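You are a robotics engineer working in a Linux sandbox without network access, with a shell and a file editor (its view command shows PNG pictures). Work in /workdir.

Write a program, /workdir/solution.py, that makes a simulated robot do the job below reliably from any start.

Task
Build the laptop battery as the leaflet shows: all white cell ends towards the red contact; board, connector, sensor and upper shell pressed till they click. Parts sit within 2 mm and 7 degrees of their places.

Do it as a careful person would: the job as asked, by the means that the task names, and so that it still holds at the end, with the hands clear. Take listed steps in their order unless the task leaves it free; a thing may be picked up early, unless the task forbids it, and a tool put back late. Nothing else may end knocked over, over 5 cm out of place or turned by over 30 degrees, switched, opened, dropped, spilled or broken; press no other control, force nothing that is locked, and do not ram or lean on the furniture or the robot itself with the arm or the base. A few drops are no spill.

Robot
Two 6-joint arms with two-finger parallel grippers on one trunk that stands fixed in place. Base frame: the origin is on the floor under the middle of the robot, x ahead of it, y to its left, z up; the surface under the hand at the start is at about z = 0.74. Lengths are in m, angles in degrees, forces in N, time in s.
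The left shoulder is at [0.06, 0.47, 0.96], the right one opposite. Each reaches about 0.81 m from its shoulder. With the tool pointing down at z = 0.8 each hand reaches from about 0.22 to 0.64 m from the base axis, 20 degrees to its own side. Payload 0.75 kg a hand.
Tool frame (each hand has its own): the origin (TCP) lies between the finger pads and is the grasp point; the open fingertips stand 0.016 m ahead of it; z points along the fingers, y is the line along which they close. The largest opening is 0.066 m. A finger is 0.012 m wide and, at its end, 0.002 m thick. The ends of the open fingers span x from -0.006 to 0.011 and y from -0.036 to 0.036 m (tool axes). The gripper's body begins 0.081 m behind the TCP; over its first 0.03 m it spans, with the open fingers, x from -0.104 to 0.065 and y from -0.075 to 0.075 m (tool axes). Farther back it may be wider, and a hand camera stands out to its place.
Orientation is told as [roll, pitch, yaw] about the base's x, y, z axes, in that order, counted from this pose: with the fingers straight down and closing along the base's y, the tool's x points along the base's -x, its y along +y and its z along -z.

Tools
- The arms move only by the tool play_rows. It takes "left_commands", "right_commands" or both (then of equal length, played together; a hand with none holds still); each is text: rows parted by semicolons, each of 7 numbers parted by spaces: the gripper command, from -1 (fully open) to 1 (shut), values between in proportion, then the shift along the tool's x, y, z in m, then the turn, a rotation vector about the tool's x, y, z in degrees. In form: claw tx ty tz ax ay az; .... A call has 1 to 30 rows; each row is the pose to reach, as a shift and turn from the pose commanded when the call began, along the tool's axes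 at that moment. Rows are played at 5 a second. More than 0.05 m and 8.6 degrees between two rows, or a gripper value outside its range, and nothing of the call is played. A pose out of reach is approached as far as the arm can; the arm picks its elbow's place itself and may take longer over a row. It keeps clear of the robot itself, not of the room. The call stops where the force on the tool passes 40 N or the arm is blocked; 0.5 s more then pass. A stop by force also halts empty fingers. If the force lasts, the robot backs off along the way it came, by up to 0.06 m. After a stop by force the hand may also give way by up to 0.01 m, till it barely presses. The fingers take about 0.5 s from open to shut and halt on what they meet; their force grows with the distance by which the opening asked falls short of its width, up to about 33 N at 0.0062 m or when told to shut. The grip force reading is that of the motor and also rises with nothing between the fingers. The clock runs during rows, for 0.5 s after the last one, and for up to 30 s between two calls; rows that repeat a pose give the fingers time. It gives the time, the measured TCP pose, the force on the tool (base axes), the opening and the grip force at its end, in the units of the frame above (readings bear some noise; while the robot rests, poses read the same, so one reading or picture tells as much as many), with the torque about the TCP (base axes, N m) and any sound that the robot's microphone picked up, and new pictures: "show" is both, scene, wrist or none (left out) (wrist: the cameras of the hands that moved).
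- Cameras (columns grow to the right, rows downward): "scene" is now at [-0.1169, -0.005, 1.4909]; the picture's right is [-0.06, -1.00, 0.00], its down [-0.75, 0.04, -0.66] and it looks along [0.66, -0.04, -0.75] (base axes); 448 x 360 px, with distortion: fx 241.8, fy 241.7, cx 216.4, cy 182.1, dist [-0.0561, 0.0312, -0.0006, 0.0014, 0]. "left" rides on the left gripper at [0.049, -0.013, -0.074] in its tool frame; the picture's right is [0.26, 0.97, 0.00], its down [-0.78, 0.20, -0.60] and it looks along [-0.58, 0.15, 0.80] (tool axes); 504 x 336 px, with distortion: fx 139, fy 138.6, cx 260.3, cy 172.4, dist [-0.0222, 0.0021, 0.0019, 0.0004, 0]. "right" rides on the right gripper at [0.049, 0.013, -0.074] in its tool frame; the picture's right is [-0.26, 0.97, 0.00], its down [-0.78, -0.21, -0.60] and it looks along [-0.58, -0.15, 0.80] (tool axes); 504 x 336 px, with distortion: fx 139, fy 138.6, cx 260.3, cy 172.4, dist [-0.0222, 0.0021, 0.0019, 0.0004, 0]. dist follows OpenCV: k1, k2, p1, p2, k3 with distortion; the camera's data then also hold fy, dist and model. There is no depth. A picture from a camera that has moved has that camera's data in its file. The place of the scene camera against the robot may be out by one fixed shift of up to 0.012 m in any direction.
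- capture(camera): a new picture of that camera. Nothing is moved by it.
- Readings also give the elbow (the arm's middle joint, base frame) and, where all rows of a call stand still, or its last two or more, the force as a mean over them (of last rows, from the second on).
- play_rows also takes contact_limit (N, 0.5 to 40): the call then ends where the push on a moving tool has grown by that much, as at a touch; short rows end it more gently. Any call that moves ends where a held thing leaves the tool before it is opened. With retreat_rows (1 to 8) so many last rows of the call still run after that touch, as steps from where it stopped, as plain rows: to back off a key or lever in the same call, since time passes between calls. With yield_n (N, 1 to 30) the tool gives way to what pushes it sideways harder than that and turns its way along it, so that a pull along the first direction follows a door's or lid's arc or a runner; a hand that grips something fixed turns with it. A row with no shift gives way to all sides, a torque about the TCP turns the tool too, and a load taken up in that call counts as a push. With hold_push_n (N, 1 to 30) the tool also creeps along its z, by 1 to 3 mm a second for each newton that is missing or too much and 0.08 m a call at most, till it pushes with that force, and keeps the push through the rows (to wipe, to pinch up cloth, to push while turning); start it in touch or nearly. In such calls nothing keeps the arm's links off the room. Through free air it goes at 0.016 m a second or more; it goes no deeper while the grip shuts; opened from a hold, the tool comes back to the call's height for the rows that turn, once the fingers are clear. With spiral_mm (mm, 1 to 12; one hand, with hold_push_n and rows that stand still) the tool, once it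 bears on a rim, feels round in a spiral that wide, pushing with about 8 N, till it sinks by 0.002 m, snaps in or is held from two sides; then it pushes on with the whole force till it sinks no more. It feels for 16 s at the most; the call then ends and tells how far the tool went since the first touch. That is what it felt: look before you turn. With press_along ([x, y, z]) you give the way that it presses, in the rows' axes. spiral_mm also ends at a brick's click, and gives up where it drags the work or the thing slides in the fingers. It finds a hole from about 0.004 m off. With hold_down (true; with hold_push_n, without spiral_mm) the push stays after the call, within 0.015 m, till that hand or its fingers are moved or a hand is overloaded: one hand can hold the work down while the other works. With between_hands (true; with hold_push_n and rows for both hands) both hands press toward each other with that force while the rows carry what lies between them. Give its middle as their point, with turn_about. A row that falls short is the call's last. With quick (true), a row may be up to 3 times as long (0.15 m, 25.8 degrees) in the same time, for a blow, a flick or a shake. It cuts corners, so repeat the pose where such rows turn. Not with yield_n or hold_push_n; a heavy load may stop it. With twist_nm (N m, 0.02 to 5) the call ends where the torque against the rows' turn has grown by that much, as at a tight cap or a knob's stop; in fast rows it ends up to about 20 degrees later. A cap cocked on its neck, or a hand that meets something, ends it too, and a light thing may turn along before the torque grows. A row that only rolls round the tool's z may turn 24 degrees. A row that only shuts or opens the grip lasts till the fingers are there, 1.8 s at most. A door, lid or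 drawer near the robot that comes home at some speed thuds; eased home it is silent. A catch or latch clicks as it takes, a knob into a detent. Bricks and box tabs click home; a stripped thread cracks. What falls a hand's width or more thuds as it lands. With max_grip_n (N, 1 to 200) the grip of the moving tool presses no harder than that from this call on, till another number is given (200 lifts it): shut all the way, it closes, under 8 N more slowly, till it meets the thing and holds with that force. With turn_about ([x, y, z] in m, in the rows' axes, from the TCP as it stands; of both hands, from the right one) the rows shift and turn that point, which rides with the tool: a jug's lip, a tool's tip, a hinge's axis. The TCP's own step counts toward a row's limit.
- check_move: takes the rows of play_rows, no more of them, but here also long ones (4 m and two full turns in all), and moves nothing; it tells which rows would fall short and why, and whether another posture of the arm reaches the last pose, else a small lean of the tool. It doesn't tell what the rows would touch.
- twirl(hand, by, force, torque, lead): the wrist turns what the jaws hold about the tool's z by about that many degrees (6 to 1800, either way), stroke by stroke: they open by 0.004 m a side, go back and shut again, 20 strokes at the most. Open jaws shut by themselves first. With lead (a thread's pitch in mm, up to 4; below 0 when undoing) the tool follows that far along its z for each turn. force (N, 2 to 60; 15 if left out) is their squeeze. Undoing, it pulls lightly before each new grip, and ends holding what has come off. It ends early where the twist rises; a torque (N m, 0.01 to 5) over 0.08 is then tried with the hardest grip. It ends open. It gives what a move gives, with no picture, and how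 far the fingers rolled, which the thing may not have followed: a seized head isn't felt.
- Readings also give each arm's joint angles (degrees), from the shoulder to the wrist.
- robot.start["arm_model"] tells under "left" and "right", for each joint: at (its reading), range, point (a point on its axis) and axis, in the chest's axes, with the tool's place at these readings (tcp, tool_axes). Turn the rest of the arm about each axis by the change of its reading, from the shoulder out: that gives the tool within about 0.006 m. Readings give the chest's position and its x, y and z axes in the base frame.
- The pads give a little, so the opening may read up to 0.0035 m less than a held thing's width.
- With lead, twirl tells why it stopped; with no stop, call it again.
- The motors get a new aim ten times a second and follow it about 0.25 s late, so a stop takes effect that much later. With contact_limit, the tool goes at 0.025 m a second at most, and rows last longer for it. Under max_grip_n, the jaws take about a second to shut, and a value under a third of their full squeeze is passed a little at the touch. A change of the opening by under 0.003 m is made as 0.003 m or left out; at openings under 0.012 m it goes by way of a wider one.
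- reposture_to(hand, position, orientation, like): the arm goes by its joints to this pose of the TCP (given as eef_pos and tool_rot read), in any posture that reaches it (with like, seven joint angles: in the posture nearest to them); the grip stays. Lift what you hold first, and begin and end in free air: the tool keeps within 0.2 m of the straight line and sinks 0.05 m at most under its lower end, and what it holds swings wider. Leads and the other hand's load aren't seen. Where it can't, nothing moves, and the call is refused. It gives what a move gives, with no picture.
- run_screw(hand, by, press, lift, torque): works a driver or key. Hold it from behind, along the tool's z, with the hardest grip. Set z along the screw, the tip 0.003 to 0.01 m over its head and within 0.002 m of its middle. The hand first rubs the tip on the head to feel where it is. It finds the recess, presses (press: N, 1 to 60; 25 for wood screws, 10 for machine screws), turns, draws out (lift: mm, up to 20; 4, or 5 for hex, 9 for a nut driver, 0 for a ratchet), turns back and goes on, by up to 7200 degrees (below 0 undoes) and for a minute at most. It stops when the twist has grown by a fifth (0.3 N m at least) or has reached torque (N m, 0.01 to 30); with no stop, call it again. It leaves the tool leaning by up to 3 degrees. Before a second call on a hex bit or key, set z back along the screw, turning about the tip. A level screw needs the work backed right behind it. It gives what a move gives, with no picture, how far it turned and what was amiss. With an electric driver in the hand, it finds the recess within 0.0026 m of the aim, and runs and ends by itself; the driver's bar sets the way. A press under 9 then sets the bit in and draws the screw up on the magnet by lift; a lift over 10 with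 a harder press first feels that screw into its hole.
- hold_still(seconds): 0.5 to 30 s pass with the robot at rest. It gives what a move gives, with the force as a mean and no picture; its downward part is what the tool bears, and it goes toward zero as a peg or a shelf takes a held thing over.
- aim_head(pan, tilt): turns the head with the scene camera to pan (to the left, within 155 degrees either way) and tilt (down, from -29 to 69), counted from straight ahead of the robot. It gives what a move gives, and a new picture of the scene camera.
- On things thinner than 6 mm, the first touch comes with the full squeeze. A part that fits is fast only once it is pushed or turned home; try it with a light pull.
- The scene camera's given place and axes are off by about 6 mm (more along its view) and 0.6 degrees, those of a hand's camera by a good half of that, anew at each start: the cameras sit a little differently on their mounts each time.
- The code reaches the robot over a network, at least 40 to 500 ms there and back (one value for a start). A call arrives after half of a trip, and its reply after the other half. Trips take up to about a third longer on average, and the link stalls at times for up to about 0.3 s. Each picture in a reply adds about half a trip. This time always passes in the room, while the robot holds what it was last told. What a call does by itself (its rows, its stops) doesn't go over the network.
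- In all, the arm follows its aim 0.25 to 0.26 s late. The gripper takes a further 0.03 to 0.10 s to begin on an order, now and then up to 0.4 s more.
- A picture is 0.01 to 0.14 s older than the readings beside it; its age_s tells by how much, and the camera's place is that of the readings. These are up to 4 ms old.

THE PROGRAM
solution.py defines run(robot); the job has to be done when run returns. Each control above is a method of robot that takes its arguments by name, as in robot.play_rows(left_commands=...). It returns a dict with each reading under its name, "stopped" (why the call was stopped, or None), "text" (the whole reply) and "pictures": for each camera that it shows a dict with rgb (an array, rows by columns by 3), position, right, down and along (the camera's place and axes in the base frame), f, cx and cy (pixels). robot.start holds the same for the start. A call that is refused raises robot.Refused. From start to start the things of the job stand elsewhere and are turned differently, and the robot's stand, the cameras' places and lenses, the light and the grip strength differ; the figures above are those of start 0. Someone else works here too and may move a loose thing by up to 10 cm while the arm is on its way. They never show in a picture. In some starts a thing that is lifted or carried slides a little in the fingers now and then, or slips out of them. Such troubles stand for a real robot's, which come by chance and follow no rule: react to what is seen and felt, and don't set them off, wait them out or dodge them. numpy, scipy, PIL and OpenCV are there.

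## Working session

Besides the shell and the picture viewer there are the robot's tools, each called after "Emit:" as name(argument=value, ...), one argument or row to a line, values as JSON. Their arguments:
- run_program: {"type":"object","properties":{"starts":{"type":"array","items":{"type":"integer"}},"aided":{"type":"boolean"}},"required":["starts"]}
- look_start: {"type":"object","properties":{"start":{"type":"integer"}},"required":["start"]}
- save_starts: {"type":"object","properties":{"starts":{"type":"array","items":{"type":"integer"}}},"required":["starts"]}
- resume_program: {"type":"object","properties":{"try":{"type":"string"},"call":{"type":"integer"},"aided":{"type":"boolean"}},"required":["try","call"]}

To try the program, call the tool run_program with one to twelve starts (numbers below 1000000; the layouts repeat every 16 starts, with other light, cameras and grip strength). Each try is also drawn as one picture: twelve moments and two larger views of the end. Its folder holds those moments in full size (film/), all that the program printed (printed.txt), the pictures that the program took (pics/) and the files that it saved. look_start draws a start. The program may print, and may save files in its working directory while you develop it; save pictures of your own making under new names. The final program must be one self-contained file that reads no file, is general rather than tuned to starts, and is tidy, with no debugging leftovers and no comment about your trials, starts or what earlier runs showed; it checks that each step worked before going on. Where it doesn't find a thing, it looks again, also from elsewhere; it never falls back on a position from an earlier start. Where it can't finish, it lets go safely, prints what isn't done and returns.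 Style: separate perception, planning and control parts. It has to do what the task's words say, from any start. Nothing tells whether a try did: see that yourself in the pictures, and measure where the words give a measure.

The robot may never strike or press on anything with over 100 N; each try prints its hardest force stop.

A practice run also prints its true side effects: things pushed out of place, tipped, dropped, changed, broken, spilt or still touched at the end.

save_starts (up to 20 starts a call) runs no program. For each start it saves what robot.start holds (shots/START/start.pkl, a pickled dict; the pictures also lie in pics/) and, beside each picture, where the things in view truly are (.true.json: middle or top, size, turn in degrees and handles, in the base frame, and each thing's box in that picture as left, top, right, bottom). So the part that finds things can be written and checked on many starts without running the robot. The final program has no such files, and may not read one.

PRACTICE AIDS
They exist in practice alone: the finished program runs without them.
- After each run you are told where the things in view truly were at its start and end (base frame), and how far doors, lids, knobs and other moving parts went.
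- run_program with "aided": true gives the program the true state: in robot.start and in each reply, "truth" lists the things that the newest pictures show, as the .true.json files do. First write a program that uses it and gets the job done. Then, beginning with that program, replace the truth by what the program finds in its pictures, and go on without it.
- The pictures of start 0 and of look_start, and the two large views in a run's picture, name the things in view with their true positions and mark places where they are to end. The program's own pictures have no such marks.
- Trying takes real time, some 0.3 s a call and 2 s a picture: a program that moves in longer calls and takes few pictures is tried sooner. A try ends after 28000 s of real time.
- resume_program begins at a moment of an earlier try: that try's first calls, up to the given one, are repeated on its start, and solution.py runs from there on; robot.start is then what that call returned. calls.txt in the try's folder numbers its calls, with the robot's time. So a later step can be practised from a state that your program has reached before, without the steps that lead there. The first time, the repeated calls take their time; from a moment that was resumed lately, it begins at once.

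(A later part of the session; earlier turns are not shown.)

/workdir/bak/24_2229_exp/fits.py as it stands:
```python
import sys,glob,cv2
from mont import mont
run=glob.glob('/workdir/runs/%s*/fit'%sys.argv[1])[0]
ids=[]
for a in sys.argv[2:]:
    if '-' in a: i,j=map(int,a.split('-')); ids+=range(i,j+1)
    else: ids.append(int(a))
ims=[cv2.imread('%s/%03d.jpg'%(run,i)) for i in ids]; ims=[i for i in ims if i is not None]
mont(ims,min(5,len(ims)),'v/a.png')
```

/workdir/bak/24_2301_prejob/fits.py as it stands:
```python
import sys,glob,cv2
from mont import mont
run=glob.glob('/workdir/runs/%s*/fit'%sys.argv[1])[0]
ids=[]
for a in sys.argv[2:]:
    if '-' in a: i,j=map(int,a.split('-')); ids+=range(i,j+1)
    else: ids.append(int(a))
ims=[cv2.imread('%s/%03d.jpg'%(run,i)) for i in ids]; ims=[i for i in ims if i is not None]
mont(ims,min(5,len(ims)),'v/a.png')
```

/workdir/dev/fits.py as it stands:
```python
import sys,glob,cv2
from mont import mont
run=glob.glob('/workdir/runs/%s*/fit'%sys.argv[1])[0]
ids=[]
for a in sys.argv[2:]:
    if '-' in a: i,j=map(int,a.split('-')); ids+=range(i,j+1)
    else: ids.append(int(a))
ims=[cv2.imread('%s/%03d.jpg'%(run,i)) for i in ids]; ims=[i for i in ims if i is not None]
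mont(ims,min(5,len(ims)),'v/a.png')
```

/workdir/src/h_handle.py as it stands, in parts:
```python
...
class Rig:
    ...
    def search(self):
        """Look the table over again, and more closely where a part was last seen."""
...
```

View /workdir/v/a.png

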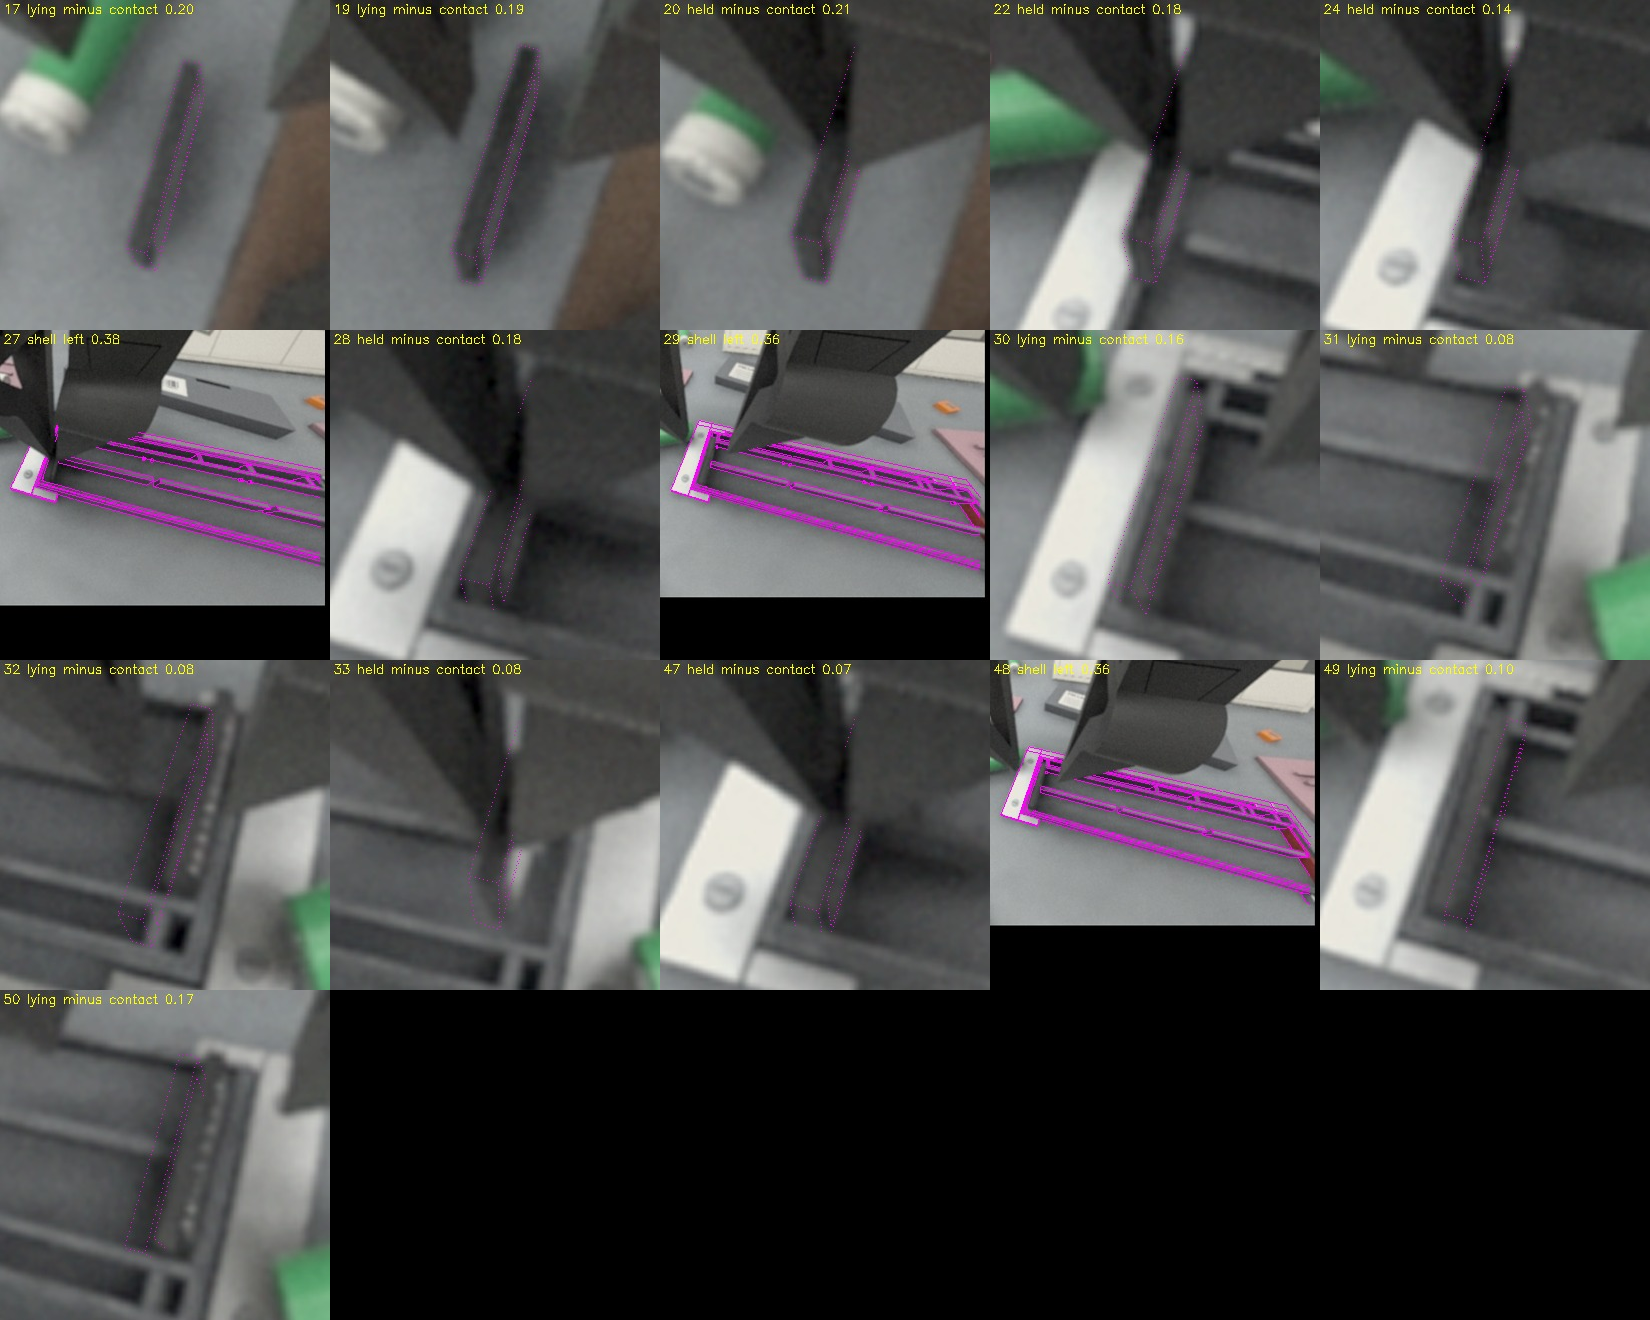

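```bash
cd /workdir && cat > dev/steps.py <<'E'
import sys,re,glob
# steps.py RUN n [steps...] : first n lines of each step, without fit lines unless -f
fits='-f' in sys.argv; a=[x for x in sys.argv[1:] if x!='-f']
for f in sorted(glob.glob('/workdir/runs/%s*/log.txt'%a[0])):
    n=int(a[1]); want=set(map(int,a[2:])); k=-1; c=0; print('#####',f.split('/')[-2])
    for l in open(f):
        l=l.rstrip()
        m=re.search(r'=== STEP (\d+)',l)
        if m: k=int(m.group(1)); c=0
        if k<0 or (want and k not in want): continue
        if ' fit ' in l and (not fits or 'shell left' in l or 'shell right' in l): continue
        c+=1
        if c<=n or 'GAVE UP' in l: print(l[:150])
E
python3 dev/steps.py 013_start33 26 0 1 2 3 4 5 6
```

```text
##### 013_start33
[33 106] === STEP 0 minus contact cpu 38
[33 106] plan minus contact 4.4 (right,False) (left,False) [382.5 -110.0 755.0]
[40 149] at the grasp right [-0.4 -1.3 -0.6]
[41 151] gap 2.9 of 4.0
[42 153] plan minus contact 3.9 (right,False) (left,False) [386.0 -110.0 781.9]
[50 170] plan minus contact 1.3 (left,False) [303.7 -38.4 748.3]
[53 180] plan minus contact 2.1 (left,False) [300.9 -39.4 750.3]
[54 182] plan minus contact 4.5 (right,False) (left,False) [303.8 -39.2 754.4]
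[62 203] at the grasp right [1.1 0.2 -0.3]
[63 205] gap 39.0 of 40.0
[64 206] plan minus contact 3.9 (right,False) (left,False) [301.3 -35.6 774.2]
[72 224] plan minus contact 1.0 (left,False) [297.8 72.7 748.3]
[76 237] TROUBLE the minus contact is not where it was seen
[97 297] found minus contact (0.39,540,380) (0.28,312,550) (0.24,522,550) (0.19,470,550) (0.12,295,68) (-0.07,378,-165)
[97 297] plan minus contact 6.6 (left,False) [540.0 380.0 755.0]
[98 304] TROUBLE the minus contact is not where it was seen
[115 347] found minus contact (0.15,462,345) (0.15,445,-128) (0.13,372,-165) (0.04,522,552) (0.04,542,502) (0.03,492,550)
[115 347] plan minus contact 7.0 (left,False) (right,True) (left,True) [462.5 345.0 744.0]
[117 359] TROUBLE the minus contact is not where it was seen
[133 402] found minus contact (0.06,378,-165) (0.04,520,550) (0.02,542,502) (-0.04,542,378) (-0.05,445,-125) (-0.09,675,182)
[147 442] found minus contact (0.42,442,-125) (0.19,385,-168) (0.05,542,380) (0.03,542,502) (-0.02,522,550) (-0.1,675,180)
[147 442] plan minus contact 4.5 (right,False) (left,False) [442.5 -125.0 755.0]
[148 452] TROUBLE the minus contact is not where it was seen
[150 456] GAVE UP minus contact
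[151 460] === STEP 1 bridge contact cpu 73
[151 460] plan bridge contact 4.4 (right,False) (left,False) [377.5 -157.5 755.0]
[154 471] TROUBLE the bridge contact is not where it was seen
[156 475] plan bridge contact 4.5 (right,False) (left,False) [450.0 -117.5 755.0]
[163 492] at the grasp right [0.8 0.2 0.6]
[164 494] gap 39.0 of 40.0
[165 496] plan bridge contact 4.0 (right,False) (left,False) [453.8 -117.0 784.5]
[173 514] plan bridge contact 1.3 (left,False) [301.4 -38.4 748.1]
[182 531] at the grasp left [0.0 0.1 0.7]
[183 533] gap 2.9 of 4.0
[184 535] plan bridge contact 3.7 (left,False) (left,False) [302.1 -40.4 773.9]
[192 554] plan bridge contact 1.0 (left,False) [339.3 178.6 749.6]
[199 564] at the grasp left [-1.3 -0.7 0.2]
[200 566] gap 2.9 of 4.0
[201 568] plan bridge contact 0.8 (left,False) [341.0 178.2 773.8]
[206 582] hover toe 11.8 heel 18.8 back 2.7 across 0.3
[207 584] dip toe 4.1 heel 11.1 back 5.3 across -0.9 wanted 2.1
[211 590] hover toe 11.3 heel 18.3 back 2.3 across -0.1
[212 592] dip toe 3.7 heel 10.9 back 2.9 across -0.4 wanted 2.1
[213 594] slide toe 4.4 heel 11.2 back -0.7 across -0.4
[214 595] heel toe 3.4 heel 7.6 back -0.2 across -1.0
[215 596] level toe 3.0 heel 3.0 back 0.6 across -1.0
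[216 598] down toe 1.9 heel 2.3 back 0.8 across 0.1
[221 606] down toe 2.0 heel 2.2 back 1.1 across 0.3
[226 613] down toe 2.0 heel 2.1 back 1.0 across 0.5
[231 621] down toe 1.8 heel 2.1 back 1.1 across 0.4
[311 818] GAVE UP bridge contact
[313 824] === STEP 2 bridge contact cpu 106
[320 842] STOPPED stopped in row 4 (right hand): the force on the tool passed its limit at 44 N (the readings are from after the stop); the commanded 
[320 842] TROUBLE the right arm was stopped
[332 871] STOPPED stopped in row 4 (right hand): the force on the tool passed its limit at 40 N (the readings are from after the stop); the commanded 
[332 871] TROUBLE the right arm was stopped
[344 899] STOPPED stopped in row 4 (right hand): the force on the tool passed its limit at 40 N (the readings are from after the stop); the commanded 
[344 899] TROUBLE the right arm was stopped
[356 928] STOPPED stopped in row 4 (right hand): the force on the tool passed its limit at 40 N (the readings are from after the stop); the commanded 
[356 928] TROUBLE the right arm was stopped
[359 932] GAVE UP bridge contact
[361 938] === STEP 3 plus contact cpu 107
[361 938] plan plus contact 1.2 (right,False) [445.0 -165.0 755.0]
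[370 953] at the grasp right [-0.5 -0.2 0.0]
[371 955] gap 2.9 of 4.0
[372 957] plan plus contact 0.7 (right,False) [445.3 -165.6 782.5]
[378 972] hover toe 12.9 heel 19.7 back 2.4 across -0.1
[379 973] dip toe 3.0 heel 10.1 back 3.3 across -0.5 wanted 2.1
[380 975] slide toe 4.6 heel 11.4 back -1.7 across 0.7
[381 976] heel toe 2.7 heel 6.6 back -0.9 across -1.2
[382 978] level toe -0.1 heel 0.1 back -1.4 across -0.2
[383 979] down toe -0.5 heel 0.1 back -0.4 across -0.5
[387 987] review plus contact [-0.3 0.1 0.6 0.4 0.1 0.3] False
[387 987] === STEP 4 control board cpu 112
[387 987] plan control board inf None [593.5 -118.3 744.0]
[398 1010] plan control board 9.3 (left,False) (right,True) (left,True) [551.5 -92.3 753.6]
[409 1035] at the grasp left [-0.0 3.7 -3.4]
[409 1035] TROUBLE the fingers do not get to the control board
[411 1038] plan control board 12.1 (left,False) (right,True) (left,True) [562.7 -101.7 753.7]
[424 1064] plan control board 12.0 (left,False) (right,True) (left,True) [552.4 -85.6 749.1]
[427 1075] plan control board inf None [560.7 -96.1 753.0]
[440 1102] TROUBLE the control board is not where it was seen
[460 1155] found bridge contact (0.44,375,-162) (0.38,345,240) (0.32,362,248) (0.22,338,250) (0.04,398,-175) (0.01,400,-155) (-0.04,362,228)
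[460 1155] found control board (0.64,574,-109) (-0.11,420,-373) (-0.13,448,-393) (-0.16,476,-388) (-0.26,476,-362) (-0.39,415,-427)
[460 1155] plan control board inf None [574.0 -108.7 744.0]
[469 1182] TROUBLE the control board is not where it was seen
[490 1241] found control board (0.68,574,-111) (-0.1,420,-373) (-0.13,452,-395) (-0.17,476,-388) (-0.24,476,-362) (-0.36,418,-427)
[490 1241] plan control board inf None [574.0 -111.2 744.0]
[501 1267] TROUBLE the control board is not where it was seen
[523 1329] found control board (0.65,571,-111) (-0.07,418,-371) (-0.11,476,-364) (-0.12,448,-393) (-0.18,474,-391) (-0.43,418,-427)
[523 1329] plan control board inf None [571.5 -111.2 744.0]
[535 1356] TROUBLE the control board is not where it was seen
[558 1418] found control board (0.74,569,-111) (-0.13,448,-393) (-0.14,418,-374) (-0.16,478,-386) (-0.25,481,-359) (-0.42,418,-427)
[558 1418] plan control board inf None [569.0 -111.2 744.0]
[570 1446] TROUBLE the control board is not where it was seen
[572 1450] GAVE UP control board
[574 1456] === STEP 5 connector cpu 151
[574 1456] plan connector 5.2 (right,False) (left,True) [302.5 -182.5 745.0]
[583 1471] at the grasp right [-0.9 -0.6 -0.8]
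[584 1473] gap 32.8 of 34.0
[585 1475] plan connector 4.0 (right,False) (left,True) [302.0 -185.0 764.5]
[587 1482] plan connector 6.8 (right,False) (left,True) (right,True) [367.7 -19.5 825.4]
[596 1501] at the grasp left [-0.6 0.4 0.2]
[597 1503] gap 22.9 of 24.0
[601 1512] plan connector 4.2 (left,False) (right,True) [383.2 -31.1 830.1]
[610 1532] at the grasp right [-0.2 -0.1 0.4]
[611 1534] gap 5.2 of 6.0
[615 1542] plan connector 1.8 (right,False) [385.5 18.3 836.3]
[620 1552] hover toe 12.7 heel 18.7 back 3.4 across 0.2
[621 1554] dip toe 10.1 heel 16.5 back 3.9 across 1.9 wanted 1.7
[626 1560] hover toe 10.6 heel 16.4 back 3.0 across -0.5
[627 1562] dip toe 1.1 heel 7.0 back 2.6 across 0.5 wanted 1.7
[628 1564] slide toe 1.9 heel 7.5 back 0.1 across 0.5
[629 1565] heel toe 1.6 heel 5.0 back -0.0 across 0.8
[630 1566] level toe 0.8 heel 0.7 back -0.4 across 0.8
[631 1568] down toe 0.7 heel 0.7 back -0.0 across 0.5
[632 1570] press 6 reads 12 [-0.2 0.1 -0.1]
[633 1571] press 8 reads 12 [-0.3 -0.1 -0.1]
[634 1572] press 10 reads 14 [-0.3 -0.2 -0.1]
[635 1574] press 12 reads 20 [-0.3 -0.3 0.1]
[636 1575] press 14 reads 19 [-0.4 -0.3 0.1]
[637 1576] press 16 reads 24 [-0.5 -0.4 0.0]
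[756 1869] GAVE UP connector
[758 1875] === STEP 6 heat sensor cpu 192
[758 1875] plan heat sensor 4.6 (left,False) (right,True) [287.5 10.0 745.0]
[767 1890] at the grasp left [0.0 -0.7 0.6]
[768 1892] gap 14.8 of 16.0
[769 1894] plan heat sensor 4.9 (left,False) (right,True) [285.2 10.3 767.3]
[780 1917] at the grasp right [0.2 -1.1 -2.4]
[781 1919] gap 5.2 of 6.0
[785 1928] plan heat sensor 1.8 (right,False) [418.5 28.6 847.5]
[791 1940] hover toe 12.1 heel 15.5 back 2.7 across -0.8
[792 1942] dip toe 6.6 heel 9.9 back 2.6 across -0.8 wanted 4.3
[797 1949] hover toe 12.9 heel 16.2 back 2.7 across 0.4
[798 1951] dip toe 2.6 heel 6.0 back 1.1 across -0.6 wanted 4.3
[799 1952] slide toe 6.3 heel 9.5 back -4.7 across 0.2
[800 1954] slide toe 5.9 heel 9.0 back -6.1 across 1.2
[801 1955] slide toe 5.7 heel 8.7 back -5.9 across 1.3
[802 1957] heel toe 6.1 heel 7.8 back -5.7 across 1.6
[806 1963] review heat sensor [1.3 -5.5 6.5 1.0 -5.5 8.0] False
[806 1963] plan heat sensor 2.4 (right,False) [472.7 -32.6 758.3]
[812 1973] at the grasp right [-0.1 0.1 0.8]
[813 1975] gap 5.2 of 6.0
[814 1976] plan heat sensor 1.8 (right,False) [472.0 -20.3 784.1]
[820 1986] hover toe 12.3 heel 15.6 back 2.6 across 0.5
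[821 1988] dip toe 7.9 heel 11.3 back 5.8 across 0.6 wanted 4.3
[826 1995] hover toe 14.1 heel 17.5 back 5.3 across 1.3
[827 1997] dip toe 7.9 heel 11.4 back 5.3 across 0.5 wanted 4.3
[829 2000] hover toe 12.5 heel 15.8 back 2.1 across 0.9
[996 2398] GAVE UP heat sensor
```

```bash
cd /workdir && grep -n "SOUND" runs/013_start*/log.txt | cut -c1-200 | head -30; awk '/\[184 535\]/,/\[245 /' runs/013_start33/log.txt | grep -v "shell left" | cut -c1-160 | head -60;  awk '/\[637 1576\]/,/\[660 /' runs/013_start33/log.txt | cut -c1-160 | head -24
```

```text
runs/013_start29/log.txt:67:[142 425] SOUND ['heard: thud, thud']
runs/013_start29/log.txt:251:[527 1410] SOUND ['heard: thud']
runs/013_start29/log.txt:1139:[1883 4392] SOUND ['heard: snap']
[184 535]  fit 39 held bridge contact agr 0.31 len 198 [2.0 0.1 -0.7 0.9 -10.5 -2.2] share -2.04 [0.0]
[184 535] plan bridge contact 3.7 (left,False) (left,False) [302.1 -40.4 773.9]
[186 544]  fit 40 held bridge contact agr 0.53 len 197 [-1.7 -0.0 0.8 -1.2 10.1 1.5] share -0.70 [0.0]
[192 554]  fit 41 lying bridge contact agr 0.51 len 254 [0.1 -0.5 -0.2 -0.3 0.3 -0.5] share 0.50 [0.0]
[192 554] plan bridge contact 1.0 (left,False) [339.3 178.6 749.6]
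[193 556]  fit 42 lying bridge contact agr 0.43 len 229 [-0.7 0.5 0.9 3.2 2.2 0.1] share 0.63 [0.0]
[194 558]  fit 43 lying bridge contact agr 0.47 len 498 [0.5 0.3 -1.4 0.4 -0.2 0.0] share 0.28 [0.0]
[199 564] at the grasp left [-1.3 -0.7 0.2]
[200 566] gap 2.9 of 4.0
[201 568]  fit 44 held bridge contact agr 0.32 len 199 [-0.7 0.1 -0.4 1.0 -1.6 -0.3] share -1.41 [0.0]
[201 568] plan bridge contact 0.8 (left,False) [341.0 178.2 773.8]
[203 576]  fit 46 held bridge contact agr 0.33 len 192 [0.5 -0.2 -0.3 -1.3 -3.7 -0.6] share -1.17 [0.0]
[204 579]  fit 48 held bridge contact agr 0.38 len 186 [-0.1 -0.1 -0.1 -0.0 0.8 0.2] share -1.06 [0.0]
[206 582] hover toe 11.8 heel 18.8 back 2.7 across 0.3
[207 584] dip toe 4.1 heel 11.1 back 5.3 across -0.9 wanted 2.1
[208 586]  fit 50 held bridge contact agr 0.39 len 187 [0.1 -0.1 -0.0 0.1 1.0 0.2] share -0.86 [0.0]
[211 590] hover toe 11.3 heel 18.3 back 2.3 across -0.1
[212 592] dip toe 3.7 heel 10.9 back 2.9 across -0.4 wanted 2.1
[213 594] slide toe 4.4 heel 11.2 back -0.7 across -0.4
[214 595] heel toe 3.4 heel 7.6 back -0.2 across -1.0
[215 596] level toe 3.0 heel 3.0 back 0.6 across -1.0
[216 598]  fit 52 held bridge contact agr 0.43 len 173 [-0.3 -0.1 -0.1 0.4 0.6 0.2] share -0.54 [0.0]
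[216 598] down toe 1.9 heel 2.3 back 0.8 across 0.1
[221 606]  fit 54 held bridge contact agr 0.42 len 170 [-0.1 -0.1 -0.1 -0.1 0.1 0.1] share -0.54 [0.0]
[221 606] down toe 2.0 heel 2.2 back 1.1 across 0.3
[226 613]  fit 56 held bridge contact agr 0.43 len 170 [0.0 -0.0 -0.1 0.3 0.3 0.2] share -0.49 [0.0]
[226 613] down toe 2.0 heel 2.1 back 1.0 across 0.5
[231 621]  fit 58 held bridge contact agr 0.43 len 170 [-0.0 -0.0 -0.1 0.1 0.2 0.2] share -0.50 [0.0]
[231 621] down toe 1.8 heel 2.1 back 1.1 across 0.4
[236 628]  fit 60 held bridge contact agr 0.44 len 170 [-0.1 0.0 -0.2 -0.1 0.2 0.1] share -0.50 [0.0]
[236 628] down toe 1.9 heel 2.0 back 0.8 across 0.6
[240 636]  fit 62 lying bridge contact agr 0.55 len 230 [0.4 -0.2 0.4 0.4 -0.2 0.1] share 0.09 [0.0]
[240 636] TROUBLE the bridge contact is not where it was seen
[261 700] found minus contact (0.3,302,70) (0.3,525,-25) (0.19,520,550) (0.16,632,465) (0.02,540,492) (-0.1,378,-168)
[261 700] found bridge contact (0.59,710,-455) (0.54,362,228) (0.39,345,240) (0.34,378,-158) (0.33,362,248) (0.22,340,250) (0.07,402,-170)
[261 700] plan bridge contact 1.0 (left,False) [362.5 227.5 755.0]
[262 709]  fit 63 lying bridge contact agr 0.11 len 229 [0.1 5.0 -1.4 3.2 -1.4 7.7] share 0.01 [0.0]
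[262 709] TROUBLE the bridge contact is not where it was seen
[264 713] plan bridge contact 12.9 (right,False) (left,True) [710.0 -455.0 744.0]
[266 719] STOPPED stopped in row 13 (right hand): the force on the tool passed its limit at 40 N (the readings are from after the stop); the commanded pose is n
[266 719] TROUBLE the right arm was stopped
[269 723] plan bridge contact 12.9 (right,False) (left,True) [710.0 -455.0 744.0]
[270 726] STOPPED stopped in row 8 (right hand): the force on the tool passed its limit at 57 N (the readings are from after the stop); the commanded pose is no
[270 726] TROUBLE the right arm was stopped
[273 731] plan bridge contact 12.9 (right,False) (left,True) [710.0 -455.0 744.0]
[274 732]  fit 64 lying bridge contact agr 0.12 len 170 [22.1 -1.8 8.0 -1.2 2.2 1.7] share -2.06 [0.0]
[274 732] TROUBLE the bridge contact is not where it was seen
[284 758] STOPPED stopped in row 4 (right hand): the force on the tool passed its limit at 40 N (the readings are from after the stop); the commanded pose is no
[284 758] TROUBLE the right arm was stopped
[296 786] STOPPED stopped in row 4 (right hand): the force on the tool passed its limit at 40 N (the readings are from after the stop); the commanded pose is no
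[296 786] TROUBLE the right arm was stopped
[308 814] STOPPED stopped in row 4 (right hand): the force on the tool passed its limit at 40 N (the readings are from after the stop); the commanded pose is no
[308 814] TROUBLE the right arm was stopped
[311 818] GAVE UP bridge contact
[313 824] === STEP 2 bridge contact cpu 106
[320 842] STOPPED stopped in row 4 (right hand): the force on the tool passed its limit at 44 N (the readings are from after the stop); the commanded pose is no
[320 842] TROUBLE the right arm was stopped
[332 871] STOPPED stopped in row 4 (right hand): the force on the tool passed its limit at 40 N (the readings are from after the stop); the commanded pose is no
[332 871] TROUBLE the right arm was stopped
[344 899] STOPPED stopped in row 4 (right hand): the force on the tool passed its limit at 40 N (the readings are from after the stop); the commanded pose is no
[637 1576] press 16 reads 24 [-0.5 -0.4 0.0]
[638 1577] press 18 reads 23 [-0.6 -0.4 0.0]
[639 1578] press 20 reads 36 [-0.6 -0.5 -0.1]
[643 1585]  fit 115 shell right agr 0.39 len 2933 [0.4 -1.1 -0.6 -0.2 0.4 -0.0]
[643 1585]  fit 116 lying connector agr 0.44 len 115 [1.0 -0.6 -2.5 2.4 1.2 -1.0] share 0.62 [0.0]
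[643 1585] review connector [0.5 0.1 -0.4 0.1 0.1 -0.7] False
[646 1596]  fit 117 shell left agr 0.42 len 4943 [0.8 0.1 -0.1 -0.3 -2.8 0.1]
[646 1596]  fit 118 lying connector agr 0.47 len 114 [0.3 0.2 0.4 -0.1 0.2 -0.2] share 0.37 [0.0]
[652 1605] press 6 reads 7 [-7.5 1.3 -4.4]
[655 1609]  fit 119 shell left agr 0.39 len 5453 [1.5 0.3 0.1 0.2 -0.5 -0.5]
[655 1609]  fit 120 lying connector agr 0.49 len 102 [0.2 0.2 1.1 -0.8 1.3 -0.5] share 0.32 [0.0]
[655 1609] review connector [0.8 0.6 1.5 0.7 0.6 0.7] False
[656 1612]  fit 121 shell left agr 0.42 len 4873 [-0.1 0.0 0.1 -0.2 -1.2 -0.1]
[656 1612]  fit 122 lying connector agr 0.47 len 107 [0.2 0.1 0.3 -0.1 0.1 -0.1] share 0.32 [0.0]
[663 1622] press 6 reads 13 [-3.6 0.9 -0.3]
[664 1623] press 8 reads 21 [-3.0 0.9 -0.7]
[665 1624] press 10 reads 16 [-2.9 1.0 -0.6]
[666 1625] press 12 reads 17 [-3.0 1.0 -0.7]
[667 1626] press 14 reads 19 [-3.5 1.2 -0.7]
[668 1627] press 16 reads 22 [-3.6 1.3 -0.5]
[669 1628] press 18 reads 22 [-3.6 1.4 -0.5]
[670 1630] press 20 reads 25 [-3.7 1.5 -0.4]
[671 1631] press 22 reads 23 [-5.4 2.6 -0.8]
[672 1632] press 24 reads 32 [-5.5 2.8 -0.7]
```

```bash
cd /workdir && awk '/\[574 1456\]/,/\[632 /' runs/013_start33/log.txt | grep " fit " | grep -v "shell [lr]" | cut -c1-160; dev/py dev/fits.py 013_start33 39 40 41 43 44 46 52 60 62 100-108 110 112 114 116 118 120
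```

```text
[575 1461]  fit 95 lying connector agr 0.59 len 126 [0.2 -1.7 -2.3 -0.4 -0.8 2.3] share 0.92 [0.0 -0.1]
[576 1463]  fit 96 lying connector agr 0.56 len 278 [0.1 -0.0 -0.1 -0.1 -0.2 0.0] share 0.81 [0.0 -0.0]
[585 1475]  fit 97 held connector agr 0.45 len 153 [-0.0 0.0 -0.4 -0.4 0.4 -0.2] share 0.68 [0.0 -0.5]
[587 1482]  fit 98 held connector agr 0.36 len 136 [-1.3 0.0 2.3 -0.2 2.4 -0.1] share 0.92 [-3.5 0.0]
[588 1487]  fit 99 held connector agr 0.28 len 133 [0.1 -0.2 0.5 -0.2 -0.9 -0.3] share 0.67 [0.0 -5.6]
[590 1492]  fit 100 offered connector agr 0.58 len 175 [-1.4 1.3 -0.0 -0.3 0.5 -0.8] share 0.75 [0.0 -5.6]
[591 1494]  fit 101 offered connector agr 0.58 len 394 [0.4 -0.1 -1.4 0.5 -0.1 -0.4] share 0.74 [0.0 -6.2]
[601 1512]  fit 102 held connector agr 0.42 len 152 [-0.6 0.1 0.4 0.2 0.8 0.9] share 0.73 [0.0 -6.6]
[602 1517]  fit 103 held connector agr 0.26 len 148 [0.2 -0.1 0.3 -0.4 -0.1 0.3] share 0.64 [0.0 -12.6]
[604 1523]  fit 104 offered connector agr 0.24 len 355 [-1.2 2.7 0.1 -0.3 -1.1 0.2] share 0.75 [0.0]
[605 1525]  fit 105 offered connector agr 0.24 len 727 [-0.1 -0.4 0.6 -0.1 0.2 0.4] share 0.76 [0.0]
[615 1542]  fit 106 held connector agr 0.36 len 141 [-1.1 -0.2 -0.9 -0.3 0.9 0.0] share 0.67 [0.0]
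[616 1545]  fit 108 held connector agr 0.24 len 136 [-0.6 0.1 -0.9 1.6 5.0 0.2] share 0.55 [0.0]
[617 1547]  fit 110 held connector agr 0.21 len 136 [0.0 0.0 -0.0 0.0 -0.3 0.1] share 0.55 [0.0]
[622 1555]  fit 112 held connector agr 0.22 len 137 [0.1 0.0 -0.0 -0.2 -0.4 0.1] share 0.60 [0.0]
[631 1568]  fit 114 held connector agr 0.28 len 109 [0.1 -0.0 -0.2 0.1 -0.2 -0.1] share 0.37 [0.0]
```

View /workdir/v/a.png

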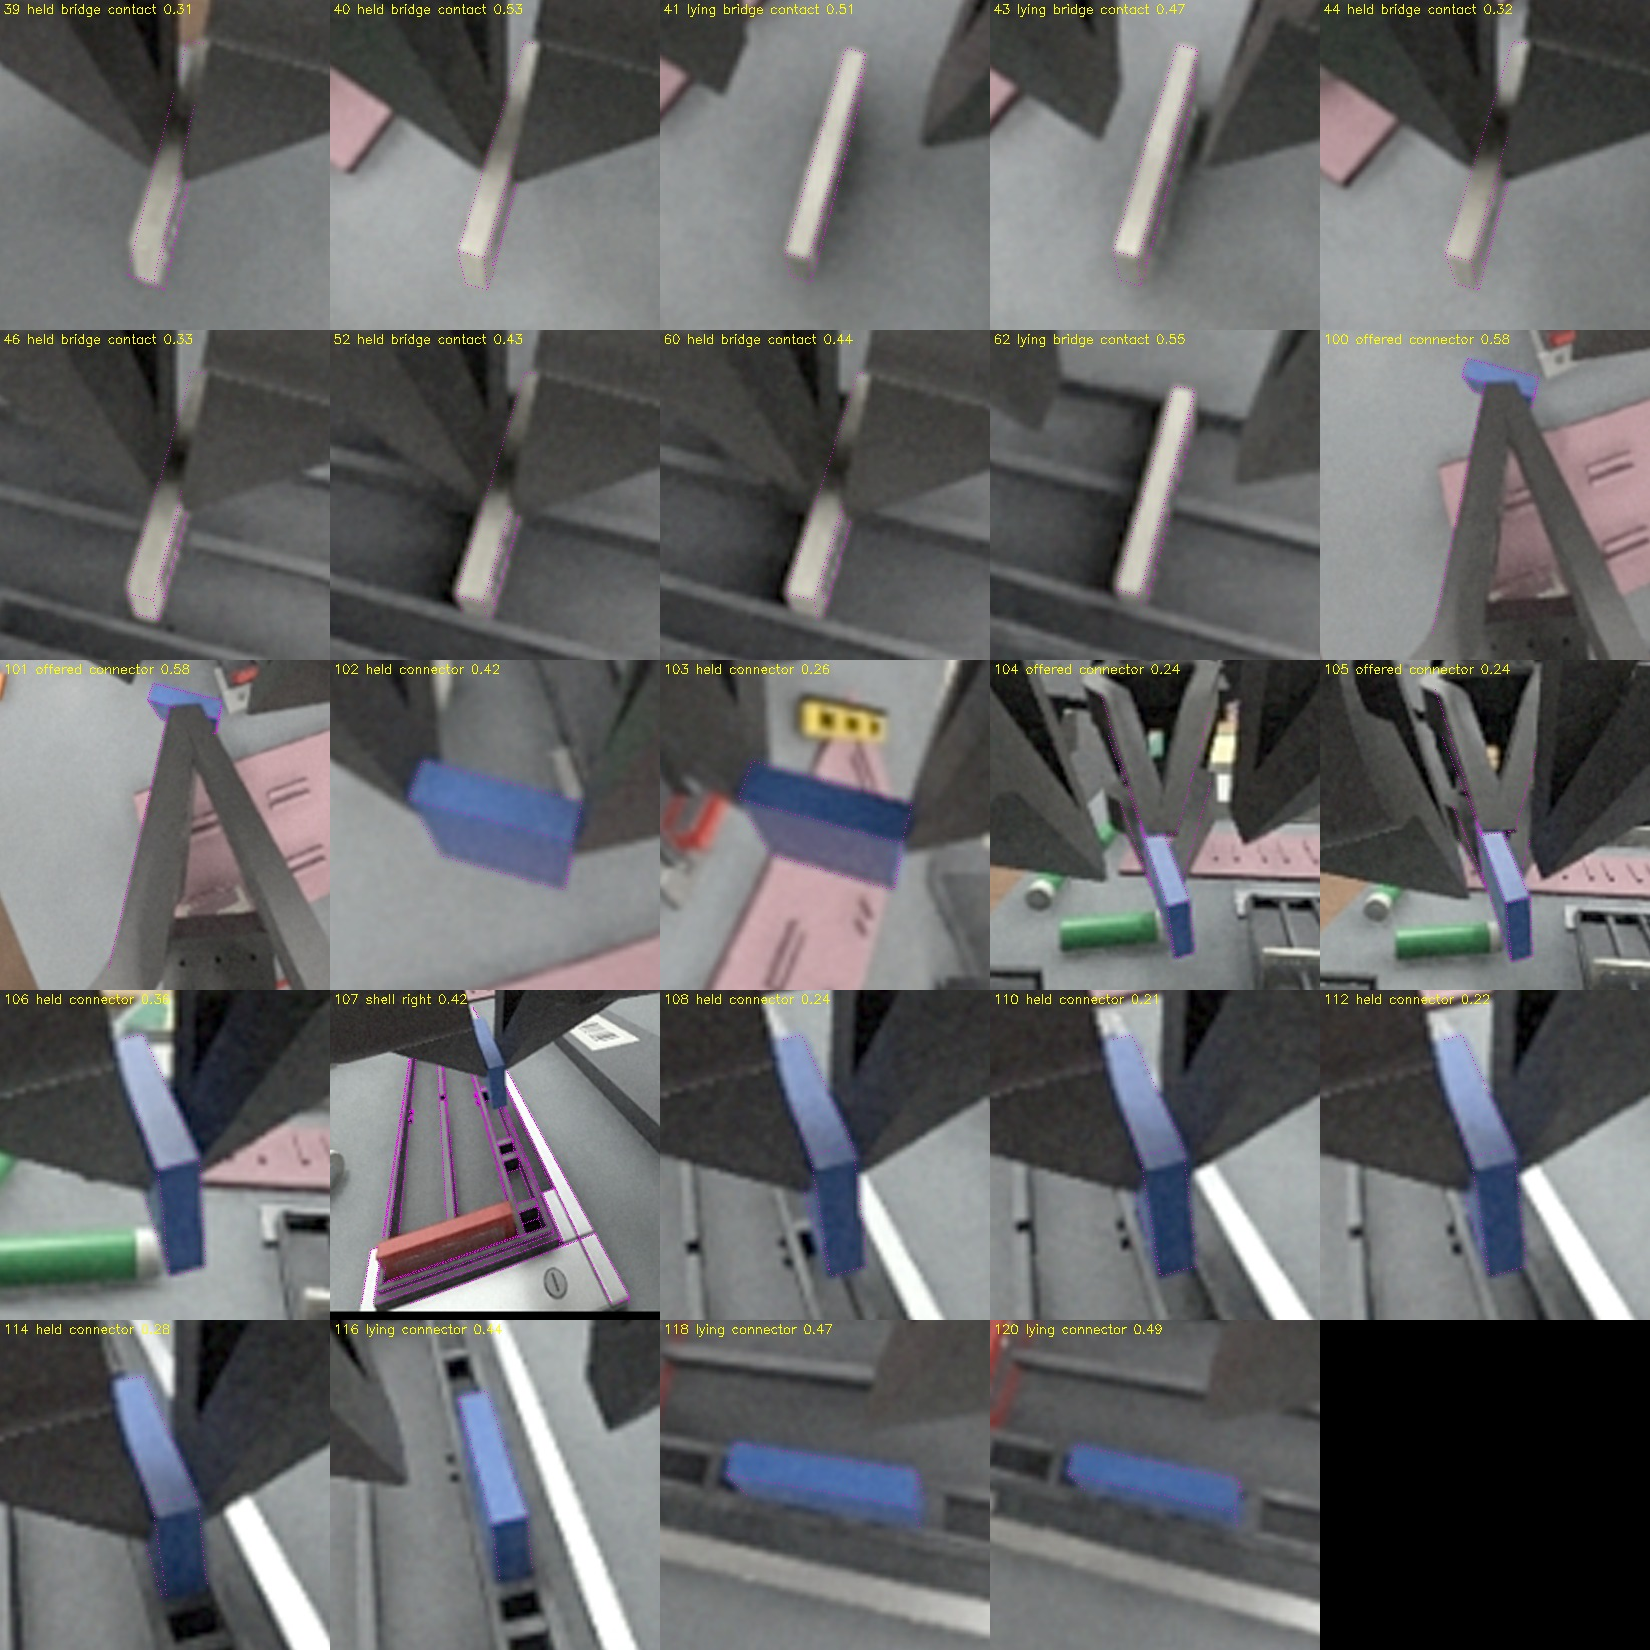

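```bash
cd /workdir && python3 dev/steps.py 013_start29 22 0 1 2 3 4 5 6 | cut -c1-120
```

```text
##### 013_start29
[31 105] === STEP 0 minus contact cpu 38
[31 105] plan minus contact 4.4 (right,False) (left,False) [400.0 -225.0 755.0]
[35 141] at the grasp right [0.1 0.7 -0.1]
[36 143] gap 3.0 of 4.0
[37 145] plan minus contact 4.1 (right,False) (left,False) [398.5 -224.4 781.7]
[44 160] TROUBLE the minus contact is not where it was seen
[66 227] found minus contact (0.4,312,225) (0.3,515,278) (0.17,362,-20) (0.12,308,5) (0.03,305,-85) (-0.19,280,-10)
[66 227] plan minus contact 1.7 (left,False) [312.5 225.0 755.0]
[74 247] at the grasp left [-0.1 0.4 -0.2]
[75 249] gap 2.5 of 4.0
[76 251] plan minus contact 4.0 (left,False) (left,False) [319.0 228.5 785.4]
[77 258] STOPPED stopped in row 16 (left hand): the held thing left the tool; the commanded pose is now the measured one
[77 258] TROUBLE the left arm was stopped
[103 334] found minus contact (0.37,432,200) (0.26,505,305) (0.26,522,280) (0.25,288,10) (0.06,460,215) (0.05,610,65)
[103 334] plan minus contact 1.1 (left,False) [432.5 200.0 755.0]
[112 356] at the grasp left [-1.8 4.7 -6.2]
[112 356] TROUBLE the fingers do not get to the minus contact
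[114 359] plan minus contact 1.6 (left,False) [425.4 199.1 761.0]
[122 376] at the grasp left [0.1 -0.0 -0.5]
[123 378] gap 2.5 of 4.0
[124 380] plan minus contact 3.8 (left,False) (left,False) [413.1 190.7 781.3]
[132 402] plan minus contact 1.1 (left,False) [346.1 74.6 765.8]
[239 694] GAVE UP minus contact
[240 698] === STEP 1 bridge contact cpu 75
[240 698] plan bridge contact 1.8 (right,False) [462.5 -237.5 755.0]
[247 712] at the grasp right [0.1 -0.2 -0.4]
[248 714] gap 2.8 of 4.0
[249 716] plan bridge contact 4.4 (right,False) (right,False) [464.2 -258.6 776.7]
[257 736] plan bridge contact 1.8 (right,False) [305.1 -245.6 750.3]
[262 745] at the grasp right [0.5 0.3 0.4]
[263 747] gap 2.8 of 4.0
[264 749] plan bridge contact 1.5 (right,False) [307.1 -243.1 773.8]
[271 765] hover toe 11.9 heel 18.6 back 1.6 across -0.7
[272 767] dip toe 1.5 heel 8.3 back 1.6 across -0.3 wanted 2.1
[273 769] slide toe 3.2 heel 9.8 back -0.8 across 1.0
[274 770] heel toe 0.1 heel 4.1 back -0.6 across 1.0
[275 772] level toe 1.8 heel 1.9 back -0.6 across 1.1
[276 774] down toe -0.1 heel -0.3 back -0.1 across 0.4
[280 782] TROUBLE the bridge contact is not where it was seen
[282 787] plan bridge contact 1.8 (right,False) [387.9 -280.2 754.1]
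[283 790] TROUBLE the bridge contact is not where it was seen
[304 851] found minus contact (0.53,548,-225) (0.45,575,-260) (0.34,520,-242) (0.2,442,-310) (0.14,425,68) (0.1,542,-298
[304 851] found bridge contact (0.23,282,-15) (0.21,262,482) (0.17,262,520) (0.16,262,550) (0.14,262,580) (0.1,292,22) (
[304 851] plan bridge contact 1.8 (right,False) [282.5 -15.0 755.0]
[305 866] TROUBLE the bridge contact is not where it was seen
[373 1034] GAVE UP bridge contact
[388 1052] === STEP 2 bridge contact cpu 119
[390 1055] STOPPED stopped in row 3 (right hand): the force on the tool passed its limit at 60 N (the readings are from 
[390 1055] TROUBLE the right arm was stopped
[393 1059] STOPPED stopped in row 3 (right hand): the force on the tool passed its limit at 42 N (the readings are from 
[402 1084] STOPPED stopped in row 15 (right hand): the force on the tool passed its limit at 40 N (the readings are from
[402 1084] TROUBLE the right arm was stopped
[412 1109] STOPPED stopped in row 15 (right hand): the force on the tool passed its limit at 40 N (the readings are from
[412 1109] TROUBLE the right arm was stopped
[422 1134] STOPPED stopped in row 15 (right hand): the force on the tool passed its limit at 40 N (the readings are from
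[422 1134] TROUBLE the right arm was stopped
[425 1139] GAVE UP bridge contact
[426 1143] === STEP 3 plus contact cpu 120
[426 1143] plan plus contact 1.0 (right,False) [455.0 -285.0 755.0]
[431 1152] at the grasp right [-0.5 0.2 -0.8]
[432 1154] gap 2.8 of 4.0
[433 1156] plan plus contact 0.5 (right,False) [448.9 -302.5 776.9]
[438 1171] hover toe 12.5 heel 19.5 back 2.7 across -0.1
[439 1173] dip toe 1.4 heel 8.3 back 1.9 across -0.5 wanted 2.1
[440 1175] slide toe 3.7 heel 10.5 back 0.2 across 0.2
[441 1176] heel toe 1.5 heel 5.5 back -0.4 across 0.1
[442 1178] level toe -0.1 heel -0.3 back -1.3 across -0.2
[443 1180] down toe -0.5 heel -1.0 back -0.7 across -0.2
[447 1188] review plus contact [-0.3 0.5 -0.2 0.1 0.5 0.2] False
[447 1188] === STEP 4 control board cpu 125
[447 1188] plan control board 4.7 (right,False) (left,True) [543.4 -226.2 744.0]
[449 1198] TROUBLE the control board is not where it was seen
[468 1256] found bridge contact (0.18,262,495) (0.15,262,590) (0.15,262,525) (0.14,262,560) (0.09,292,22) (-0.05,282,-15
[468 1256] found control board (0.7,546,-256) (0.25,601,521) (-0.09,428,-496) (-0.25,481,-511) (-0.31,478,-484) (-0.97,4
[468 1256] plan control board 4.6 (right,False) (left,True) [545.6 -255.6 744.0]
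[476 1278] at the grasp right [-2.6 0.6 -3.9]
[476 1278] TROUBLE the fingers do not get to the control board
[478 1282] plan control board 4.6 (right,False) (left,True) [544.5 -254.8 747.4]
[488 1301] at the grasp right [0.0 -0.9 -0.4]
[489 1303] gap 17.5 of 18.0
[490 1305] plan control board 3.8 (right,False) (left,True) [545.3 -255.5 772.3]
[494 1319] TROUBLE the control board is not to be seen in the other hand
[497 1325] plan control board 3.8 (right,False) (left,True) [416.0 38.6 897.4]
[503 1344] TROUBLE the control board is not to be seen in the other hand
[506 1350] plan control board 3.7 (right,False) (left,True) [416.8 39.5 900.5]
[512 1369] TROUBLE the control board is not to be seen in the other hand
[515 1376] plan control board 3.7 (right,False) (left,True) [421.6 37.8 899.1]
[521 1394] TROUBLE the control board is not to be seen in the other hand
[524 1401] plan control board 3.7 (right,False) (left,True) [418.3 39.5 897.9]
[527 1410] SOUND ['heard: thud']
[527 1410] STOPPED stopped in row 3 (right hand): the held thing left the tool; the commanded pose is now the measured o
[633 1717] GAVE UP control board
[633 1717] === STEP 5 connector cpu 165
[633 1717] plan connector 6.2 (right,False) (left,True) (right,True) [620.0 -272.5 745.0]
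[634 1727] plan connector 6.4 (right,False) (left,True) (right,True) [623.1 -303.4 740.9]
[636 1733] STOPPED stopped in row 4 (right hand): the force on the tool passed its limit at 47 N (the readings are from 
[636 1733] TROUBLE the right arm was stopped
[639 1738] plan connector 6.2 (right,False) (left,True) (right,True) [624.7 -306.7 740.2]
[640 1743] plan connector 6.1 (right,False) (left,True) (right,True) [624.1 -307.7 741.9]
[647 1759] STOPPED stopped in row 10 (right hand): the force on the tool passed its limit at 40 N (the readings are from
[647 1759] TROUBLE the right arm was stopped
[650 1764] plan connector 6.4 (right,False) (left,True) (right,True) [624.1 -307.8 742.3]
[652 1770] plan connector 6.4 (right,False) (left,True) (right,True) [624.8 -307.9 741.0]
[661 1788] at the grasp right [2.4 -18.2 -5.7]
[661 1788] TROUBLE the fingers do not get to the connector
[663 1791] plan connector 6.5 (right,False) (left,True) (right,True) [623.7 -308.7 741.0]
[672 1808] at the grasp right [-0.6 -0.9 -0.7]
[673 1810] gap 32.9 of 34.0
[674 1812] plan connector 5.8 (right,False) (left,True) (right,True) [639.4 -303.7 770.4]
[682 1832] at the grasp left [0.4 0.5 -0.1]
[683 1834] gap 5.3 of 6.0
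[687 1842] plan connector 3.1 (left,False) (right,True) [348.0 13.7 843.1]
[690 1853] TROUBLE the connector is not to be seen in the other hand
[693 1859] plan connector 3.0 (left,False) (right,True) [371.5 10.1 858.5]
[873 2202] GAVE UP connector
[882 2222] === STEP 6 heat sensor cpu 210
[882 2222] plan heat sensor 13.2 (right,False) (left,True) (right,True) [457.5 -547.5 745.0]
[883 2228] plan heat sensor 13.9 (right,False) (left,True) (right,True) [456.4 -547.7 745.6]
[893 2247] plan heat sensor 11.2 (right,False) (left,True) (right,True) [444.7 -571.9 758.4]
[895 2254] TROUBLE the heat sensor is not where it was seen
[913 2303] found control board (0.07,428,-496) (-0.24,412,-554) (-0.39,479,-514) (-0.8,451,-525) (-0.81,474,-566) (-0.97
[913 2303] found heat sensor (0.24,452,-552) (0.23,412,-72) (0.22,455,-498) (-0.57,382,-555) (-0.65,412,-552) (-1,342,-5
[913 2303] plan heat sensor 11.9 (right,False) (left,True) (right,True) [452.5 -552.5 745.0]
[914 2318] STOPPED stopped in row 16 (right hand): the force on the tool passed its limit at 57 N (the readings are from
[914 2318] TROUBLE the right arm was stopped
[917 2323] plan heat sensor 11.9 (right,False) (left,True) (right,True) [452.5 -552.5 745.0]
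[918 2325] STOPPED stopped in row 5 (right hand): the force on the tool passed its limit at 52 N (the readings are from 
[918 2325] TROUBLE the right arm was stopped
[921 2330] plan heat sensor 11.9 (right,False) (left,True) (right,True) [452.5 -552.5 745.0]
[922 2332] STOPPED stopped in row 5 (right hand): the force on the tool passed its limit at 46 N (the readings are from 
[922 2332] TROUBLE the right arm was stopped
[925 2337] plan heat sensor 11.9 (right,False) (left,True) (right,True) [452.5 -552.5 745.0]
[926 2339] STOPPED stopped in row 6 (right hand): the force on the tool passed its limit at 46 N (the readings are from 
[926 2339] TROUBLE the right arm was stopped
[929 2344] plan heat sensor 11.9 (right,False) (left,True) (right,True) [452.5 -552.5 745.0]
[930 2347] STOPPED stopped in row 6 (right hand): the force on the tool passed its limit at 46 N (the readings are from 
[930 2347] TROUBLE the right arm was stopped
[993 2460] GAVE UP heat sensor
```

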